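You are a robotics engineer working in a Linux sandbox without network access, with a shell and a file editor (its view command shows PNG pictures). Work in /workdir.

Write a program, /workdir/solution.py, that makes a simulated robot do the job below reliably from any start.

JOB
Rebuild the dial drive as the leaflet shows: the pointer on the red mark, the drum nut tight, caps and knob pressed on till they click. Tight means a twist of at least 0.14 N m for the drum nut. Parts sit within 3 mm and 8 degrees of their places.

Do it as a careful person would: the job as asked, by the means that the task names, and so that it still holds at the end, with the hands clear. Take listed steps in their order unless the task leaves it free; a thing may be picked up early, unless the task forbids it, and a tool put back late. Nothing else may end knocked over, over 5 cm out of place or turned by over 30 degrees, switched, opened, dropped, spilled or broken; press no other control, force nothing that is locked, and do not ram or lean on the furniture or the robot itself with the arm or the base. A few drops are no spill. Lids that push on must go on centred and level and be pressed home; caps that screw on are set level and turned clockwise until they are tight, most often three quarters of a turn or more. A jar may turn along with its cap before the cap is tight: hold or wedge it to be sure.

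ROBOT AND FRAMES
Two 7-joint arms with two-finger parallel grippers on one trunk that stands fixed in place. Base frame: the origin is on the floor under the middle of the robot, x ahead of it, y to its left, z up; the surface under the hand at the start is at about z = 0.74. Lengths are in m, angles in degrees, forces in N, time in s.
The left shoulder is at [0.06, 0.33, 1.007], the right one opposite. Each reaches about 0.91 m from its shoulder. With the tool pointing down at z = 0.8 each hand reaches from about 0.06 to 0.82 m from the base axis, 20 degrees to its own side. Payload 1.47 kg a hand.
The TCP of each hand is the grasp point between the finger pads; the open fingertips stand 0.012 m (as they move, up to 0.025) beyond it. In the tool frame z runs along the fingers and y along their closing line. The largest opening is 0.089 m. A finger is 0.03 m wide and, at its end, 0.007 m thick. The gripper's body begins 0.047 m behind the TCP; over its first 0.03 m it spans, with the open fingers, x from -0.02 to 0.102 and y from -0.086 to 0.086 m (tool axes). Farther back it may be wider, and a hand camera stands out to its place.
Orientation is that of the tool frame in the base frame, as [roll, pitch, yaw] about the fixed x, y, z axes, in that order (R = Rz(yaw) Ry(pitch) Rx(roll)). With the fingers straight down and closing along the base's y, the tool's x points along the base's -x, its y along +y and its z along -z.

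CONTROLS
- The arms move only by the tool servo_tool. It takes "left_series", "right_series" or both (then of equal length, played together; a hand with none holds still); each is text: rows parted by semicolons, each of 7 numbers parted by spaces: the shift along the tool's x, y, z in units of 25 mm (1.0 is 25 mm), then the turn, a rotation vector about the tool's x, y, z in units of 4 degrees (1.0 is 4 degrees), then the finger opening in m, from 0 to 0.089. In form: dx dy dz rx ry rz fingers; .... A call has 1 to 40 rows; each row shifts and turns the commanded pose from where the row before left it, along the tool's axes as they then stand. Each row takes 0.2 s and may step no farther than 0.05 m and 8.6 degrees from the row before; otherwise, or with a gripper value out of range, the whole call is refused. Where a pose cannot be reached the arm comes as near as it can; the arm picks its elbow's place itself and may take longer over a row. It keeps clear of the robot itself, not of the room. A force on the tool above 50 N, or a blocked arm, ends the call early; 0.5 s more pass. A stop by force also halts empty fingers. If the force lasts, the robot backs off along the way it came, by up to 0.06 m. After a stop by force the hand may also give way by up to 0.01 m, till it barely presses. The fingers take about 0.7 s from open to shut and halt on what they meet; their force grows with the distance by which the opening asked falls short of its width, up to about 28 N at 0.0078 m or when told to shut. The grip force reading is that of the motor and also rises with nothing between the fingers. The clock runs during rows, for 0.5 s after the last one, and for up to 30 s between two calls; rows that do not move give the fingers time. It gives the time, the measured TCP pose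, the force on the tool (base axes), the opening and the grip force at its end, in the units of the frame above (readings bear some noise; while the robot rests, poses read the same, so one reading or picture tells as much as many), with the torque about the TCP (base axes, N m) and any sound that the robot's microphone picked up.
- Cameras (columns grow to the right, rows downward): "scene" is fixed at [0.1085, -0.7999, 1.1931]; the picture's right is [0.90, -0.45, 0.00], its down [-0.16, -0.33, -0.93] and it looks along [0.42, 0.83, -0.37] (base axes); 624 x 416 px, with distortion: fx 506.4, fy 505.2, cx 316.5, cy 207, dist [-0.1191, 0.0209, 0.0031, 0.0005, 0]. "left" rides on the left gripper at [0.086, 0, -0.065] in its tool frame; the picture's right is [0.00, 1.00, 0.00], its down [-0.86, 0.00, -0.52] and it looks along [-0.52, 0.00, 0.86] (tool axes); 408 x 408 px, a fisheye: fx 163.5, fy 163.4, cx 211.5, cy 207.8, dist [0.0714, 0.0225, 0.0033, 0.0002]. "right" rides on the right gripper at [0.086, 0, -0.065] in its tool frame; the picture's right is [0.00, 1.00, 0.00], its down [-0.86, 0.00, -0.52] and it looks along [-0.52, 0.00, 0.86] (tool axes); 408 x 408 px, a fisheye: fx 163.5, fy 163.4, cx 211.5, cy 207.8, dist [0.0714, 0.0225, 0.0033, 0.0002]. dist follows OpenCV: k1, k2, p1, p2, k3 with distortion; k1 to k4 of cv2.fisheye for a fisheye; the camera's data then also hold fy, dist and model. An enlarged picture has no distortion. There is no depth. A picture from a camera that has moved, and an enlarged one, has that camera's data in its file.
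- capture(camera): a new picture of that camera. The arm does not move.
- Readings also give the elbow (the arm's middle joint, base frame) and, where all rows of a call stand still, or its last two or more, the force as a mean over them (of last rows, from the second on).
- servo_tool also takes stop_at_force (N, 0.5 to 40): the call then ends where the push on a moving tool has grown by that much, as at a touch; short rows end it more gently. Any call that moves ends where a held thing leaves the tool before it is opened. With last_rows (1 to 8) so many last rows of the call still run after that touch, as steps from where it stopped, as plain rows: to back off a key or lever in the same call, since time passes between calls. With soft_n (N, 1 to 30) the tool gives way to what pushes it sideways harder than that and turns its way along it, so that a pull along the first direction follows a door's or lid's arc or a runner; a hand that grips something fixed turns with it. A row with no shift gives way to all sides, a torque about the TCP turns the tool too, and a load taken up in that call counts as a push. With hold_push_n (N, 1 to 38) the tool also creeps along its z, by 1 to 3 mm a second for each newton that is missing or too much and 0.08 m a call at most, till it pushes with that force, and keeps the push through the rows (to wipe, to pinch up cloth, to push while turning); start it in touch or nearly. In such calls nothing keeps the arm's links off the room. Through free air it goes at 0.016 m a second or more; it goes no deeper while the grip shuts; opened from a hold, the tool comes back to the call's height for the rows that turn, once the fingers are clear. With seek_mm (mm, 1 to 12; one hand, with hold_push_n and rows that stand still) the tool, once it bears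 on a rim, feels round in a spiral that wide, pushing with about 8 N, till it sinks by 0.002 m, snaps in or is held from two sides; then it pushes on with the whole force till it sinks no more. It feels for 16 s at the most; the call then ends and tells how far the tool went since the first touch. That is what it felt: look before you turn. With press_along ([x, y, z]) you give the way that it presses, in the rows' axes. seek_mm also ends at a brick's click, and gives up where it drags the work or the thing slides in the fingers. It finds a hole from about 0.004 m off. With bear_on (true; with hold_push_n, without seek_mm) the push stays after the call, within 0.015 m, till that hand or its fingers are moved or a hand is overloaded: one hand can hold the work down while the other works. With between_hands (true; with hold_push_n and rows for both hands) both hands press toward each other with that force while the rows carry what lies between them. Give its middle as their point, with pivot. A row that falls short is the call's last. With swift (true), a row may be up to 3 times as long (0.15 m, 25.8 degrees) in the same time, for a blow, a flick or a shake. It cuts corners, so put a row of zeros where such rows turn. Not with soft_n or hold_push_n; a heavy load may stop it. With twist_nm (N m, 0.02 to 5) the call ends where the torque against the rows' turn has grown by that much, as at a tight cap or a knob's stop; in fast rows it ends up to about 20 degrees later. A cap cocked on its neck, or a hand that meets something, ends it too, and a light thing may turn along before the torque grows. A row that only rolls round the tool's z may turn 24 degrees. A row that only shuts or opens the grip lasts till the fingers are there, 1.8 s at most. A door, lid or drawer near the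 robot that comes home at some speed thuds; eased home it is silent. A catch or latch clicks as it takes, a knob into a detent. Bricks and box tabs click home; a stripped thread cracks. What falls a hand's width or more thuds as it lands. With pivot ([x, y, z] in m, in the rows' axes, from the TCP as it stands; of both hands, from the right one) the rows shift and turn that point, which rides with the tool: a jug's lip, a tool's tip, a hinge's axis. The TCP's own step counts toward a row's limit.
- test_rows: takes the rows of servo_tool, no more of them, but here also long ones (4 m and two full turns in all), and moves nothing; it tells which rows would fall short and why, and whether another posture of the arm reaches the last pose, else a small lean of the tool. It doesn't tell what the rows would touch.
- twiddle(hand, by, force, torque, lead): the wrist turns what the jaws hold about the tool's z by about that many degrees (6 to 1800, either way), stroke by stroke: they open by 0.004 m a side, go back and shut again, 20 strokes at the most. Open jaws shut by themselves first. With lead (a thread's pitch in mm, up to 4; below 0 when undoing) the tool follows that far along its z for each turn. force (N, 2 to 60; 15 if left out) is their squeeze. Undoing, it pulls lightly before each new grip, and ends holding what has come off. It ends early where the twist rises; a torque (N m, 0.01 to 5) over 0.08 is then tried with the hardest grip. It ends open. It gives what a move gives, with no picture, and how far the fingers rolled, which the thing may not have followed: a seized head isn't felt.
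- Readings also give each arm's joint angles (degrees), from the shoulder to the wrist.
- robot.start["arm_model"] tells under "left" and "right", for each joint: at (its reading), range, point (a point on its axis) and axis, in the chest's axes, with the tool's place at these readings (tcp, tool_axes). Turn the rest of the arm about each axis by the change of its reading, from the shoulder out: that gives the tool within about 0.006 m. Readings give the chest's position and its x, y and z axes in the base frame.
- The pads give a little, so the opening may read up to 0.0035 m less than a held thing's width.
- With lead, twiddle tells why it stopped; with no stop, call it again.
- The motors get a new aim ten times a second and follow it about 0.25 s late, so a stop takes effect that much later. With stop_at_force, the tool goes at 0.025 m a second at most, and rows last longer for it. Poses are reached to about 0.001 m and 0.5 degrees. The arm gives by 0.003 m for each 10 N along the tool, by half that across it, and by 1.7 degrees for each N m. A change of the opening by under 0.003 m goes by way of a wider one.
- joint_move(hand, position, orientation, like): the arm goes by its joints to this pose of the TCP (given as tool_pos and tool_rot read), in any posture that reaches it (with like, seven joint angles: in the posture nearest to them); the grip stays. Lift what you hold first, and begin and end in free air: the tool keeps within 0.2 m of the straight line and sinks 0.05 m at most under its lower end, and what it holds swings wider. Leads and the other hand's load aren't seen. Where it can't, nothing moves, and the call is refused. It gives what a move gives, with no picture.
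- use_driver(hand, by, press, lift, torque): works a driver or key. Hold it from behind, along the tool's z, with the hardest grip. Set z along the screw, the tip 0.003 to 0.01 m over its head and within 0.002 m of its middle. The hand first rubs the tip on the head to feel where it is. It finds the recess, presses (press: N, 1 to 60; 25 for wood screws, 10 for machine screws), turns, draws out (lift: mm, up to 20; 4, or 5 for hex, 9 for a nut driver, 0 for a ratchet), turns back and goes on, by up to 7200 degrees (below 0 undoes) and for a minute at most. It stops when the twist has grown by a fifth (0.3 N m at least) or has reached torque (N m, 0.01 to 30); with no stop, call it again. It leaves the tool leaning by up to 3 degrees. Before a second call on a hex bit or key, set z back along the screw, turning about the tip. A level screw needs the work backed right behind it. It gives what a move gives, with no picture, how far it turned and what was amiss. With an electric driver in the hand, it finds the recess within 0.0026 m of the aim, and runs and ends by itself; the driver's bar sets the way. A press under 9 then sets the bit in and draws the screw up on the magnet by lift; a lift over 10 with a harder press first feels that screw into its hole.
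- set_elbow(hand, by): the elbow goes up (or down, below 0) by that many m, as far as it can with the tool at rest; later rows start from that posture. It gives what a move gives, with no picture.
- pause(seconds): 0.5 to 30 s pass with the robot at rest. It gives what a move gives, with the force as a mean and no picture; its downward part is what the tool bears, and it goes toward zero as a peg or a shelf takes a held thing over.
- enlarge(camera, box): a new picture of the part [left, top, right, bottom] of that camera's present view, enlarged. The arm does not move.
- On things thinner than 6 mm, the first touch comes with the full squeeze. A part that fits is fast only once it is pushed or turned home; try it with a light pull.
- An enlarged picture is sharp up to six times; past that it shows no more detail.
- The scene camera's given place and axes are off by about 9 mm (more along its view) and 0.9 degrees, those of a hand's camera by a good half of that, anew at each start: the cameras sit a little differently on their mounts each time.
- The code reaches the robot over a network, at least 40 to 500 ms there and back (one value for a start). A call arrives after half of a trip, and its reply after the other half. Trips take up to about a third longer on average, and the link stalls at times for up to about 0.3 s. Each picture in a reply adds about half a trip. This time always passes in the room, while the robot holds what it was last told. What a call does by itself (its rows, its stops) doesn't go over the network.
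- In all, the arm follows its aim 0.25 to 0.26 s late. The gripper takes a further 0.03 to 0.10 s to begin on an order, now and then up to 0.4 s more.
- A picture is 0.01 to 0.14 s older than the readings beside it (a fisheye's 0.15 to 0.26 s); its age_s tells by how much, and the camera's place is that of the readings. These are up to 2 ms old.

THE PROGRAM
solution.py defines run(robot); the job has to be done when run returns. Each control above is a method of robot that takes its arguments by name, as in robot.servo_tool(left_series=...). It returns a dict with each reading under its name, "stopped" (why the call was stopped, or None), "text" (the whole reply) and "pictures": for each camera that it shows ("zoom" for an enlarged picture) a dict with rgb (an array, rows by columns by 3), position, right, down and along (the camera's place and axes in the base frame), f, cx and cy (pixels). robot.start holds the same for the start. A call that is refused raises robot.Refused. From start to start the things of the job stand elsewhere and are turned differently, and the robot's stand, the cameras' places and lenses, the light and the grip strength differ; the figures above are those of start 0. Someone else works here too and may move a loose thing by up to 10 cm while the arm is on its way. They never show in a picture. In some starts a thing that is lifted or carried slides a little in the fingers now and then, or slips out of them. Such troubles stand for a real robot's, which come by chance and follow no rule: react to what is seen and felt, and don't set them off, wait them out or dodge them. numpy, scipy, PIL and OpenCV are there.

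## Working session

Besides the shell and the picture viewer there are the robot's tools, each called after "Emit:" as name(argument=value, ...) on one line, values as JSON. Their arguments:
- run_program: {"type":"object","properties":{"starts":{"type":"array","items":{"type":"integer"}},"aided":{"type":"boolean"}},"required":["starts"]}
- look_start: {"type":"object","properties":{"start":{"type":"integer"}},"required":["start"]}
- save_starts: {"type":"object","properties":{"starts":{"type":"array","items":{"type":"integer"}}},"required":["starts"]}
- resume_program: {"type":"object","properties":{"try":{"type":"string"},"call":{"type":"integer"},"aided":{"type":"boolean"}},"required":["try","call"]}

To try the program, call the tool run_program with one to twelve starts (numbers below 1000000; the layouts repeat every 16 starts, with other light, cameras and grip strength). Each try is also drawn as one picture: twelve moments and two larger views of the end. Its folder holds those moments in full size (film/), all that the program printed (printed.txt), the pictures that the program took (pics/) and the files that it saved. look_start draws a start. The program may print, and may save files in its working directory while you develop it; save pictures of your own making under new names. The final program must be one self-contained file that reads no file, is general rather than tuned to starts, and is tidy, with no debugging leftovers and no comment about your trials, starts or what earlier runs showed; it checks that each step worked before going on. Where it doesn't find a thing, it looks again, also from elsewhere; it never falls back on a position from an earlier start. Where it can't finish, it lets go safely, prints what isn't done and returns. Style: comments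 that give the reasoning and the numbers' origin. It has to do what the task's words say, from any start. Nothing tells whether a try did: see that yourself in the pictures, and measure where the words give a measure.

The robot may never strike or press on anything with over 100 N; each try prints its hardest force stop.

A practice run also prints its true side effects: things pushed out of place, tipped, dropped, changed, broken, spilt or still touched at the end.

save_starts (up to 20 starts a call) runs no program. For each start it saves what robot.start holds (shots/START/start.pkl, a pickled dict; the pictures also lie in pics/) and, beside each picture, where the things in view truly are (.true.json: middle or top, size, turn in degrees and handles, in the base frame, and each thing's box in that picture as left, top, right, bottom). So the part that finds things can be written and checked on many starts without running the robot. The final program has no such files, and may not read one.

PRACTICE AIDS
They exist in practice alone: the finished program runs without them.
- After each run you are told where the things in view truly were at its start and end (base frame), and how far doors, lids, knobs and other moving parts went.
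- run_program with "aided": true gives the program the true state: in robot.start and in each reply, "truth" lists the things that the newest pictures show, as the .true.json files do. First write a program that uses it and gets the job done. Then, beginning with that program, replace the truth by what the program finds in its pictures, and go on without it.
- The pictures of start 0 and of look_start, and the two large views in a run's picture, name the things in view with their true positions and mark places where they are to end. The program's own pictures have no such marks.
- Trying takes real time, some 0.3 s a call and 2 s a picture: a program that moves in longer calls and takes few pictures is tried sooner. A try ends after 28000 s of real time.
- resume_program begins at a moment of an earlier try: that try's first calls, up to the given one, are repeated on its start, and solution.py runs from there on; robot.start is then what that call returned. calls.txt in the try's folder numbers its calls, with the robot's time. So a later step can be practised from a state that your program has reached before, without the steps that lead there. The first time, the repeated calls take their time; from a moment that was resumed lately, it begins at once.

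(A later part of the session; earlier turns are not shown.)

View /workdir/pics/m.png

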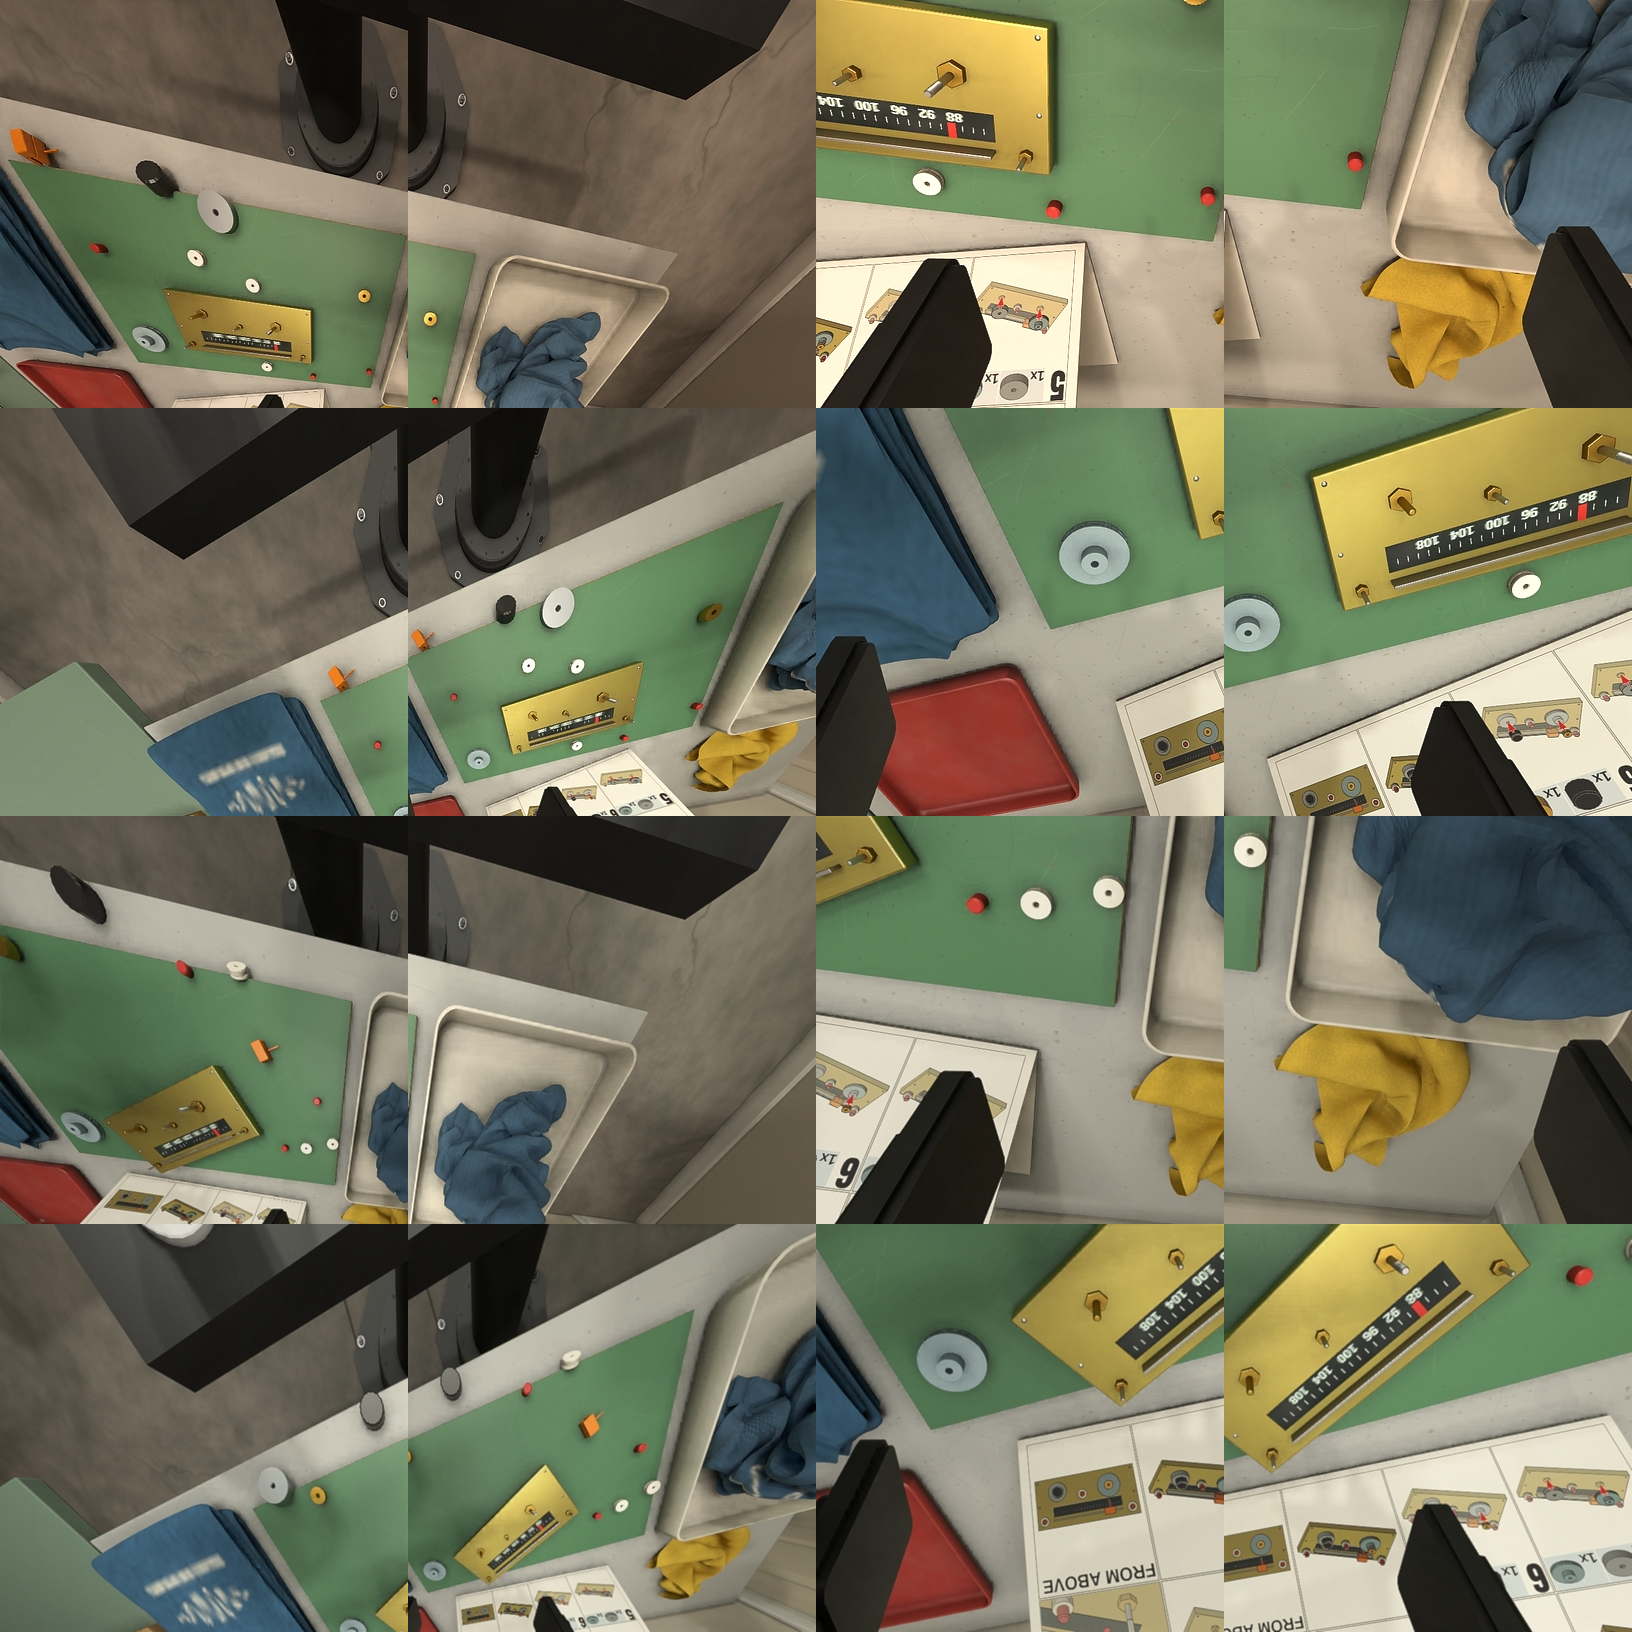

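```bash
cd /workdir && ls -la . dev dev/src && cat dev/build.sh && cat dev/src/10_core.py dev/src/20_arm.py
```

```text
.:
total 68
drwxr-xr-x  8 agent agent  4096 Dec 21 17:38 .
drwxr-xr-x 22 root  root   4096 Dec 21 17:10 ..
drwxr-xr-x  2 agent agent  4096 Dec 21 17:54 __pycache__
drwxr-xr-x  3 agent agent  4096 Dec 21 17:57 dev
drwxr-xr-x  2 agent agent  4096 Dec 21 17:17 pics
drwxr-xr-x 27 agent agent  4096 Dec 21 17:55 runs
drwxr-xr-x 18 agent agent  4096 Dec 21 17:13 shots
-rw-r--r--  1 agent agent 25048 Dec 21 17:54 solution.py
drwxr-xr-x  3 agent agent  4096 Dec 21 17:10 start0
-rw-r--r--  1 agent agent   637 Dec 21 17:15 tt.py

dev:
total 216
drwxr-xr-x 3 agent agent  4096 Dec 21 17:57 .
drwxr-xr-x 8 agent agent  4096 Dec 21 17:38 ..
-rw-r--r-- 1 agent agent 94607 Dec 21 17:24 M.pkl
-rw-r--r-- 1 agent agent   332 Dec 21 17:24 ba.pkl
-rw-r--r-- 1 agent agent   332 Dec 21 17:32 ba2.pkl
-rwxr-xr-x 1 agent agent   197 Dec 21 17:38 build.sh
-rw-r--r-- 1 agent agent  1548 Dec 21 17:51 d_common.py
-rw-r--r-- 1 agent agent  3611 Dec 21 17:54 d_data.py
-rw-r--r-- 1 agent agent  3645 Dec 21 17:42 d_phys.py
-rw-r--r-- 1 agent agent   891 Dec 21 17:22 geo.py
-rw-r--r-- 1 agent agent 21437 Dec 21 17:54 lib.py
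-rw-r--r-- 1 agent agent  2401 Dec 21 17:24 lib0.py
-rw-r--r-- 1 agent agent   408 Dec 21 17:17 mont.py
-rw-r--r-- 1 agent agent  1363 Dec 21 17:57 off.py
-rw-r--r-- 1 agent agent   624 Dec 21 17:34 posts.pkl
drwxr-xr-x 2 agent agent  4096 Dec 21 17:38 src
-rw-r--r-- 1 agent agent   738 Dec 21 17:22 t1.py
-rw-r--r-- 1 agent agent  3198 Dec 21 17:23 t2.py
-rw-r--r-- 1 agent agent  2229 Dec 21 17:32 t2lib.py
-rw-r--r-- 1 agent agent  1286 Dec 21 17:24 t3.py
-rw-r--r-- 1 agent agent  1378 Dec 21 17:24 t4.py
-rw-r--r-- 1 agent agent   856 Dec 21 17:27 t5.py
-rw-r--r-- 1 agent agent  1273 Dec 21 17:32 t6.py
-rw-r--r-- 1 agent agent  3525 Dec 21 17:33 t7.py
-rw-r--r-- 1 agent agent   634 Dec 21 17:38 t8.py
-rw-r--r-- 1 agent agent   172 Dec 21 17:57 t9.py

dev/src:
total 32
drwxr-xr-x 2 agent agent 4096 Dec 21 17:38 .
drwxr-xr-x 3 agent agent 4096 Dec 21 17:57 ..
-rw-r--r-- 1 agent agent 2149 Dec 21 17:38 10_core.py
-rw-r--r-- 1 agent agent 8137 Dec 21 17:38 20_arm.py
-rw-r--r-- 1 agent agent 3916 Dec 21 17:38 30_view.py
-rw-r--r-- 1 agent agent 7235 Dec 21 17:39 40_chassis.py
#!/bin/bash
# build.sh [driver]: concatenates src (and a dev driver that overrides run)
cd /workdir/dev; cat src/*.py > lib.py; cat lib.py $1 > ../solution.py; python3 -m py_compile ../solution.py
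import math

import cv2
import numpy as np
from scipy.ndimage import gaussian_filter, map_coordinates
from scipy.optimize import least_squares
from scipy.spatial.transform import Rotation

MM = 0.001
UP = np.array([0.0, 0.0, 1.0])


class Trouble(Exception):
    """A step did not work out; the message says which and how."""


# ---------------------------------------------------------------- frames (4 x 4 matrices)

def shift(x=0.0, y=0.0, z=0.0):
    frame = np.eye(4)
    frame[:3, 3] = x, y, z
    return frame


def turn(axis, degrees):
    frame = np.eye(4)
    frame[:3, :3] = Rotation.from_rotvec(np.radians(degrees) * np.asarray(axis, float)).as_matrix()
    return frame


def turn_x(degrees):
    return turn((1, 0, 0), degrees)


def turn_y(degrees):
    return turn((0, 1, 0), degrees)


def turn_z(degrees):
    return turn((0, 0, 1), degrees)


def nudge(six):
    """The frame of a shift (m) and a rotation vector (rad)."""
    frame = shift(*six[:3])
    frame[:3, :3] = cv2.Rodrigues(np.asarray(six[3:], float))[0]
    return frame


def inv(frame):
    out = np.eye(4)
    out[:3, :3] = frame[:3, :3].T
    out[:3, 3] = -frame[:3, 3] @ frame[:3, :3]
    return out


def apply(frame, points):
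    return np.asarray(points) @ frame[:3, :3].T + frame[:3, 3]


def rotvec(frame):
    return Rotation.from_matrix(frame[:3, :3]).as_rotvec()


def between(a, b, share):
    """The frame that lies this share of the way from a to b."""
    out = a @ nudge(np.r_[0, 0, 0, share * rotvec(inv(a) @ b)])
    out[:3, 3] = (1 - share) * a[:3, 3] + share * b[:3, 3]
    return out


def apart(a, b):
    """Distance (m) and angle (degrees) between two frames."""
    return np.linalg.norm(a[:3, 3] - b[:3, 3]), np.degrees(np.linalg.norm(rotvec(inv(a) @ b)))


def heading(vector):
    return math.degrees(math.atan2(vector[1], vector[0]))


def tilt(frame):
    """Degrees between the frame's z and straight up."""
    return math.degrees(math.acos(np.clip(frame[2, 2], -1, 1)))


def wrap(degrees):
    return (degrees + 180) % 360 - 180


def unit(vectors):
    return vectors / (np.linalg.norm(vectors, axis=-1, keepdims=True) + 1e-12)


# ---------------------------------------------------------------- the arms

OPEN = 0.089
FINGERS_DOWN = turn_y(180)
# The hand camera in the tool frame, as the robot's description gives it.
CAMERA = shift(0.086, 0, -0.065) @ turn_y(-31.1) @ turn_z(90)


def fingertip(gap):
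    """How far the fingertips stand beyond the TCP.  The fingers swing on 55 mm links; touching the
    board gave 12.3 mm when open, 21.2 mm at a gap of 60 mm and 25.4 mm at 20 mm."""
    return math.sqrt(0.055 ** 2 - (gap / 2 - 0.009) ** 2) - 0.0297


def hand_frame(point, yaw, lean=0.0):
    """Fingers down at this point.  At yaw 0 the camera is on the robot's side of the fingers; a
    positive lean points the fingers away from the camera's side."""
    return shift(*point) @ turn_z(yaw) @ turn_y(-lean) @ FINGERS_DOWN


class Arm:
    def __init__(self, robot, side):
        self.robot, self.side = robot, side
        self.sign = 1 if side == "left" else -1
        self.shoulder = np.add(robot.start["chest position"], robot.start["arm_model"][side]["point"][0])
        self.mount = np.eye(4)  # from the camera's given place to its true one
        self.gap_asked = OPEN
        self.note(robot.start)
        self.aim = self.pose  # rows count from the commanded pose, so it is tracked here

    def note(self, reply):
        self.reply = reply
        self.pose = shift(*reply[self.side + "_tool_pos"])
        self.pose[:3, :3] = Rotation.from_euler("xyz", reply[self.side + "_tool_rot"], degrees=True).as_matrix()
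        self.gap = reply[self.side + "_finger_gap"]
        self.force = np.array(reply[self.side + "_wrist_force"])
        self.torque = np.array(reply[self.side + "_torque"])
        self.at_rest = False
        return reply

    def bearing(self, point):
        return heading(np.asarray(point)[:2] - self.shoulder[:2])

    def roll(self, frame):
        """The wrist's roll, 0 to 360 degrees.  Its end stops lie at 5 and 355 degrees, where the camera
        points back at the shoulder."""
        return self.sign * (heading(frame[:3, 1]) - 90 - self.bearing(frame[:3, 3])) % 360

    def yaw_for(self, point, roll):
        return self.bearing(point) + self.sign * roll

    def stretch(self, frame):
        """Distance from the shoulder to the wrist, which the arm model puts 0.247 m behind the TCP and
        0.076 m off the tool's axis.  The straight arm spans 0.649 m."""
        x, y, z = apply(inv(frame), self.shoulder)
        return math.hypot(math.hypot(x, y) - 0.076, z + 0.247)

    def play(self, frames, hold=0, **options):
        """Run one row for each frame and `hold` still rows; returns the reply."""
        frames = list(frames)
        frames += [frames[-1] if frames else self.aim] * hold
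        for first in range(0, len(frames), 40):
            rows, chunk = [], frames[first:first + 40]
            for before, after in zip([self.aim] + chunk, chunk):
                step = inv(before) @ after
                rows.append([*step[:3, 3] / 0.025, *np.degrees(rotvec(step)) / 4, self.gap_asked])
            text = ";".join(" ".join(f"{value:.5f}" for value in row) for row in rows)
            self.note(self.robot.servo_tool(**{self.side + "_series": text}, **options))
            self.aim = chunk[-1]
            distance, angle = apart(self.aim, self.pose)
            if self.reply["stopped"] or options or distance > 4 * MM or angle > 2:
                self.resync(chunk[-1])
            if self.reply["stopped"]:
                break
        return self.reply

    def resync(self, wanted):
        """After a call that ended by itself, the commanded pose is where the tool is."""
        self.aim = self.pose

    def path(self, start, goal, step):
        distance, angle = apart(start, goal)
        count = max(1, math.ceil(distance / step), math.ceil(angle / 8))
        return [between(start, goal, (k + 1) / count) for k in range(count)]

    def line(self, goal, step=0.03, hold=0, **options):
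        return self.play(self.path(self.aim, goal, step), hold, **options)

    def swing(self, start, goal, step):
        """A straight path whose wrist roll goes the way that has no end stop in it."""
        rolls = self.roll(start), self.roll(goal)
        leans = [inv(turn_z(heading(f[:3, 1]) - 90)) @ shift(*-f[:3, 3]) @ f for f in (start, goal)]
        count = max(1, math.ceil(apart(start, goal)[0] / step))
        while True:
            frames = []
            for share in np.arange(1, count + 1) / count:
                point = (1 - share) * start[:3, 3] + share * goal[:3, 3]
                yaw = self.yaw_for(point, (1 - share) * rolls[0] + share * rolls[1])
                frames.append(shift(*point) @ turn_z(yaw) @ between(*leans, share))
            if all(apart(a, b)[1] < 8.2 for a, b in zip([start] + frames, frames)):
                return frames
            count += 1

    def travel(self, goal, height, step=0.04):
        """Straight up to the height, across, and straight down to the goal."""
        lifted = shift(z=max(0.0, height - self.aim[2, 3])) @ self.aim
        above = shift(z=max(0.0, height - goal[2, 3])) @ goal
        frames = self.path(self.aim, lifted, step) if lifted[2, 3] > self.aim[2, 3] + MM else []
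        frames += self.swing(lifted, above, step)
        if above[2, 3] > goal[2, 3] + MM:
            frames += [above] + self.path(above, goal, 0.6 * step)
        self.play(frames)
        if self.reply["stopped"] or apart(self.pose, goal)[0] > 6 * MM:
            raise Trouble(f"the {self.side} arm did not get to {goal[:3, 3].round(3)}: {self.reply['stopped']}")

    def home_in(self, goal, within=0.4 * MM, tries=5):
        """The joints stick by about 0.6 mm at the tool, so correct by the reading until the tool is
        over the goal."""
        for _ in range(tries):
            miss = goal[:3, 3] - self.pose[:3, 3]
            if np.linalg.norm(miss[:2]) < within:
                break
            self.play([shift(*0.8 * miss) @ self.aim], hold=1)

    def fingers(self, gap):
        self.gap_asked = float(np.clip(gap, 0, OPEN))
        return self.play([], hold=2)

    def rest(self):
        """A picture is up to 0.26 s older than its pose, so the arm has to have come to rest first."""
        if not self.at_rest:
            self.note(self.robot.pause(seconds=0.6))
            self.at_rest = True

    def reset_posture(self, goal):
        """Go by the joints to the plain elbow-up posture, which is far from all joint limits."""
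        like = [-self.sign * self.bearing(goal[:3, 3]), -10, 0, 125, 0, 65, self.roll(goal) - 180]
        angles = Rotation.from_matrix(goal[:3, :3]).as_euler("xyz", degrees=True)
        self.note(self.robot.joint_move(hand=self.side, position=goal[:3, 3].tolist(),
                                        orientation=angles.tolist(), like=like))
        self.aim = goal if apart(goal, self.pose)[0] < 3 * MM else self.pose

    def look(self, point, radius):
        """An enlarged picture of the ball of this radius round the point."""
        self.rest()
        lens = self.robot.start["pictures"][self.side]
        x, y, z = apply(inv(self.pose @ CAMERA @ self.mount), point)
        off_axis = math.atan2(math.hypot(x, y), z)
        bent = off_axis * (1 + sum(k * off_axis ** (2 * n + 2) for n, k in enumerate(lens["dist"])))
        middle = np.array([lens["cx"], lens["cy"]]) + lens["f"] * bent * unit(np.array([x, y]))
        # A sixth of the picture is the most that an enlargement resolves.
        size = min(lens["rgb"].shape[:2])
        half = int(np.clip(lens["f"] * math.atan(radius / math.hypot(x, y, z)), size / 12, size / 4))
        u, v = np.clip(middle, half, size - half).astype(int).tolist()
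        reply = self.robot.enlarge(camera=self.side, box=[u - half, v - half, u + half, v + half])
        return View(reply["pictures"]["zoom"], self)

    def frame_to_see(self, point, distance, roll, lean=0.0):
        """The hand frame that puts the point in the middle of the camera's picture."""
        frame = hand_frame(point, self.yaw_for(point, roll), lean)
        return frame @ shift(*-apply(CAMERA, (0, 0, distance)))
```

```bash
cd /workdir && cat dev/src/30_view.py dev/src/40_chassis.py dev/off.py
```

```text
# ---------------------------------------------------------------- pictures

class View:
    """An enlarged (so undistorted) picture of a hand camera."""

    def __init__(self, picture, arm):
        self.arm, self.hand, self.gap = arm, arm.pose, arm.gap
        self.rgb = picture["rgb"]
        self.f, self.middle = picture["f"], np.array([picture["cx"], picture["cy"]])
        self.given = shift(*picture["position"])
        axes = np.array([picture["right"], picture["down"], picture["along"]]).T
        self.given[:3, :3] = Rotation.from_matrix(axes).as_matrix()
        # Logarithms make an edge as strong in shadow as in glare; the 15 keeps grain in the dark down.
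        self.tone = gaussian_filter(np.log(self.rgb.astype(np.float32) + 15), (0.7, 0.7, 0))

    @property
    def pose(self):
        return self.given @ self.arm.mount

    def project(self, points, pose=None):
        local = apply(inv(self.pose if pose is None else pose), points)
        return self.middle + self.f * local[..., :2] / np.maximum(local[..., 2:], 1e-3)

    def holds(self, pixels, margin=3):
        return ((pixels > margin) & (pixels < np.array(self.rgb.shape[1::-1]) - 1 - margin)).all(-1)

    def sample(self, image, pixels):
        flat = pixels.reshape(-1, pixels.shape[-2], 2).astype(np.float32)
        values = cv2.remap(image, flat[..., 0], flat[..., 1], cv2.INTER_LINEAR, borderMode=cv2.BORDER_REPLICATE)
        return values.reshape(pixels.shape[:-1] + image.shape[2:])

    def behind_hand(self, points):
        """Which points the fingers or the gripper's body hide."""
        eye, points = apply(inv(self.hand), self.pose[:3, 3]), apply(inv(self.hand), points)
        tip, side = fingertip(self.gap), self.gap / 2
        hidden = crosses_box(eye, points, (-0.04, -0.09, -0.2), (0.03, 0.09, -0.042))
        for sign in (-1, 1):
            for thickness, end in ((0.009, tip + MM), (0.018, tip - 0.018), (0.045, tip - 0.045)):
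                low, high = sorted((sign * (side - 0.5 * MM), sign * (side + thickness)))
                hidden |= crosses_box(eye, points, (-0.0165, low, -0.06), (0.0165, high, end))
        return hidden

    def across(self, points, tangents, pose=None):
        """Where edge points lie in the picture, and the edges' normals there."""
        pixels = self.project(points, pose)
        along = unit(self.project(points + 1e-4 * tangents, pose) - pixels)
        return pixels, np.stack([along[..., 1], -along[..., 0]], -1)

    def profiles(self, pixels, normals, reach):
        """Tones along each normal at half-pixel steps, averaged over 3 pixels along the edge."""
        steps = np.arange(-2 * reach - 3, 2 * reach + 4) / 2
        line = pixels[:, None] + normals[:, None] * steps[:, None]
        along = (normals[:, ::-1] * (1, -1))[:, None]
        return sum(self.sample(self.tone, line + k * along) for k in (-1, 0, 1)) / 3, steps[3:-3]


def crosses_box(eye, points, low, high):
    """Whether the lines of sight from the eye to the points pass through the box."""
    way = points - eye
    way = np.where(abs(way) < 1e-9, 1e-9, way)
    a, b = (np.array(low) - eye) / way, (np.array(high) - eye) / way
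    enter, leave = np.minimum(a, b).max(-1), np.maximum(a, b).min(-1)
    return (enter < leave) & (enter < 1) & (leave > 0)


def peaks(response, steps, weights=1.0):
    """Place (finer than a step) and height of each row's best peak; the height is 0 where there is none."""
    inner = response[:, 1:-1]
    is_peak = (inner >= response[:, :-2]) & (inner > response[:, 2:])
    best = np.where(is_peak, (response * weights)[:, 1:-1], -np.inf).argmax(1) + 1
    rows = np.arange(len(best))
    before, height, after = (response[rows, best + k] for k in (-1, 0, 1))
    fine = np.clip(0.5 * (before - after) / np.minimum(before - 2 * height + after, -1e-9), -1, 1)
    return steps[best] + 0.5 * fine, np.where(is_peak.any(1), height, 0.0)


# ---------------------------------------------------------------- the chassis
# Its frame lies in the middle of the plate's top: x runs along the dial toward the high numbers, y toward
# the rail.  All sizes were measured by triangulation from twenty close pictures.

TABLE_Z = 0.74  # a first guess only; the calibration measures the real height
BOARD_THICK, PLATE_THICK = 0.011, 0.020
BOARD_HALF = np.array([0.165, 0.28])
PLATE_HALF = np.array([0.130, 0.061])
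DIAL_HALF_LENGTH, DIAL_Y = 0.088, (0.011, 0.035)
DIAL_MIDDLE = np.array([0.0, 0.023, 0.0])
RAIL_Y, RAIL_HEIGHT = 0.043, 0.012


class Post:
    def __init__(self, name, x, y, collar, seat, radius, top):
        """In mm: place, corner radius and height of the hexagonal collar, radius and height of the pin."""
        self.name, self.foot = name, np.array([x, y, 0]) * MM
        self.collar, self.seat, self.radius, self.top = collar * MM, seat * MM, radius * MM, top * MM


AXLES = [Post("axle at the dial's low end", -112, 43, 5.7, 6, 2, 22),
         Post("middle axle", 8, -9, 5.7, 6, 2, 22),
         Post("axle at the dial's high end", 112, 43, 5.7, 6, 2, 22)]
DRUM_SHAFT = Post("drum shaft", -62, -19, 10.2, 6, 3, 40)
DRIVE_SHAFT = Post("drive shaft", 72, -25, 9.2, 4, 3, 29)
POSTS = AXLES + [DRUM_SHAFT, DRIVE_SHAFT]


def dial_marks():
    """Points and tangents of the black dial's border (clockwise) and of its white ticks (every 8 mm),
    and which of them are ticks."""
    half, (near, far) = DIAL_HALF_LENGTH, DIAL_Y
    marks = []
    for x in np.linspace(-0.97, 0.97, 44) * half:
        marks += [(x, far, 1, 0, 0), (x, near, -1, 0, 0)]
    for y in np.linspace(near + 2 * MM, far - 2 * MM, 10):
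        marks += [(-half, y, 0, 1, 0), (half, y, 0, -1, 0)]
    marks += [(x * MM, y * MM, 0, 1, 1) for x in range(-80, 81, 8) for y in (25.5, 28.2)]
    marks = np.array(marks)
    zero = np.zeros(len(marks))
    return np.c_[marks[:, :2], zero], np.c_[marks[:, 2:4], zero], marks[:, 4] > 0


DIAL_POINTS, DIAL_TANGENTS, DIAL_TICKS = dial_marks()


def match_dial(view, chassis, reach, pose=None):
    """Find the dial's marks within `reach` pixels of where they are expected.
    Returns the marks found (chassis frame), their pixels and their normals."""
    points = apply(chassis, DIAL_POINTS)
    pixels, normals = view.across(points, DIAL_TANGENTS @ chassis[:3, :3].T, pose)
    tones, steps = view.profiles(pixels, normals, reach)
    light = tones[..., :2].mean(-1)
    border = light[:, 5:-1] - light[:, 1:-5]  # the brass outside is lighter than the dial
    tick = light[:, 3:-3] - np.maximum(light[:, :-6], light[:, 6:])
    offset, strength = peaks(np.where(DIAL_TICKS[:, None], tick, border), steps)
    good = (strength > 0.08) & view.holds(pixels) & ~view.behind_hand(points)
    if reach > 3:  # a far search would take one tick for the next
        good &= ~DIAL_TICKS
    return DIAL_POINTS[good], (pixels + normals * offset[:, None])[good], normals[good]


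def dial_misfit(view, chassis, match, pose=None):
    points, pixels, normals = match
    return ((view.project(apply(chassis, points), pose) - pixels) * normals).sum(1)


def dial_picture(x, y):
    """How the middle of the chassis looks from above at these places, as darkness and redness."""
    dial = (abs(x) < DIAL_HALF_LENGTH) & (y > DIAL_Y[0]) & (y < DIAL_Y[1])
    rail = (abs(x) < DIAL_HALF_LENGTH) & (abs(y - RAIL_Y) < 3 * MM)
    plate = (abs(x) < PLATE_HALF[0]) & (abs(y) < PLATE_HALF[1])
    return np.dstack([plate & ~dial & ~rail, dial]).astype(np.float32)


def search_dial(view, middle, span, yaws, cell):
    """Try the chassis at these yaws within `span` of the middle, on the picture redrawn as from above.
    Returns the best correlation and its frame."""
    half = PLATE_HALF + 0.01
    model = dial_picture(*np.meshgrid(np.arange(-half[0], half[0], cell), np.arange(-half[1], half[1], cell)))
    model -= model.mean((0, 1))
    grid = np.dstack(np.meshgrid(np.arange(-half[0] - span, half[0] + span, cell),
                                 np.arange(-half[1] - span, half[1] + span, cell), [0.0]))
    red, green, blue = np.moveaxis(view.tone, -1, 0)
    brass = np.clip(np.minimum(3 * (red - green) + 0.6, 3 * (green - blue) - 0.9), 0, 1)
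    brass = np.maximum(brass, view.rgb[..., :2].min(-1) > 245)  # glare bleaches the brass
    light = (red + green) / 2
    dark = np.clip(2 * (cv2.morphologyEx(light, cv2.MORPH_CLOSE, np.ones((61, 61))) - light), 0, 1) * (1 - brass)
    looks = np.dstack([brass, dark]).astype(np.float32)
    best = (-1.0, None)
    for yaw in yaws:
        frame = shift(*middle) @ turn_z(yaw)
        points = apply(frame, grid)
        pixels = view.project(points)
        above = view.sample(looks, pixels)
        above[~view.holds(pixels, 0)] = 0.3
        score = cv2.matchTemplate(above, model, cv2.TM_CCORR) / (model ** 2).sum()
        row, column = np.unravel_index(score.argmax(), score.shape)
        if score[row, column] > best[0]:
            best = (float(score[row, column]), frame @ shift(column * cell - span, row * cell - span))
    return best


def lock_on_dial(view, chassis):
    """Fit the camera's pose to the dial, from a guess good to about 2 mm.  Returns the marks that agree."""
    six = np.zeros(6)
    stiffness = np.repeat([30.0, 15.0], 3)  # holds what a partly seen dial leaves open
    pixel = np.linalg.norm(view.pose[:3, 3] - chassis[:3, 3]) / view.f
    for reach in (round(5 * MM / pixel), round(3 * MM / pixel), 4, 3, 2):
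        match = match_dial(view, chassis, reach, view.pose @ nudge(six))
        if len(match[0]) < 25:
            return None

        def misfit(six):
            return np.r_[dial_misfit(view, chassis, match, view.pose @ nudge(six)), stiffness * six]

        six = least_squares(misfit, six, loss="cauchy", f_scale=reach / 5, x_scale=MM, max_nfev=12).x
    good = abs(misfit(six)[:-6]) < 0.6
    return tuple(item[good] for item in match) if good.sum() >= 40 else None


def calibrate(chassis, sightings):
    """Solve for the chassis and the cameras' mounts together, from (view, match) pairs.  The pictures differ
    in roll and lean, which tells a camera's error from the chassis's place."""
    arms = list({view.arm.side: view.arm for view, _ in sightings}.values())

    def unpack(x):
        return chassis @ nudge(np.r_[x[:3], 0, 0, x[3]]), dict(zip(arms, map(nudge, x[4:].reshape(-1, 6))))

    def misfit(x):
        frame, mounts = unpack(x)
        # A view's marks share its pose error, so each view counts alike however many it has.
        rows = [dial_misfit(view, frame, match, view.given @ mounts[view.arm]) * 10 / math.sqrt(len(match[0]))
                for view, match in sightings]
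        # The mounts are off by about 5 mm and 0.5 degrees, as the robot's description says.
        return np.concatenate(rows + [x[4:] / np.tile(np.repeat([5 * MM, 0.009], 3), len(arms))])

    start = np.concatenate([np.zeros(4)] + [np.r_[arm.mount[:3, 3], rotvec(arm.mount)] for arm in arms])
    frame, mounts = unpack(least_squares(misfit, start, loss="soft_l1", x_scale=MM).x)
    for arm, mount in mounts.items():
        arm.mount = mount
    return frame, [np.median(abs(dial_misfit(view, frame, match))) for view, match in sightings]


"""offline helpers"""
import json,glob,pickle,time,sys
import numpy as np, cv2
from PIL import Image
from lib import *
np.set_printoptions(precision=2,suppress=True,linewidth=200)
class FakeArm:
    def __init__(s,side): s.side=side; s.mount=np.eye(4); s.pose=np.eye(4); s.gap=.089
def loadview(fn,arm):
    d=json.load(open(fn.replace('.png','.json'))); d['rgb']=np.array(Image.open(fn).convert('RGB'))
    v=View(d,arm); v.hand=v.given@inv(CAMERA); return v
def sheet(ims,cols,fn='/workdir/pics/m.png',sz=None):
    if sz: ims=[cv2.resize(i,(sz,sz*i.shape[0]//i.shape[1]),interpolation=cv2.INTER_AREA) for i in ims]
    ims=list(ims)+[np.zeros_like(ims[0])]*(-len(ims)%cols)
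    Image.fromarray(np.vstack([np.hstack(ims[i:i+cols]) for i in range(0,len(ims),cols)])).save(fn)
def dots(im,px,col=(0,0,255),r=1.0,k=1):
    for u in px:
        if np.all(abs(u)<3000): cv2.circle(im,tuple(((u*k+(k-1)/2)*16).astype(int).tolist()),int(r*16),col,-1,cv2.LINE_AA,4)
def datasets(): return sorted(glob.glob('/workdir/runs/01[12]*/data.pkl'),key=lambda f:int(f.split('start')[1].split('/')[0]))
def loaddata(fn):
    D=pickle.load(open(fn,'rb')); A={s:FakeArm(s) for s in('left','right')}
    for e in D['log']:
        a=A[e['side']]; a.pose=e['hand']; a.gap=e['gap']; e['view']=View(e['pic'],a)
    D['arms']=A; D['n']=int(fn.split('start')[1].split('/')[0]); return D
```

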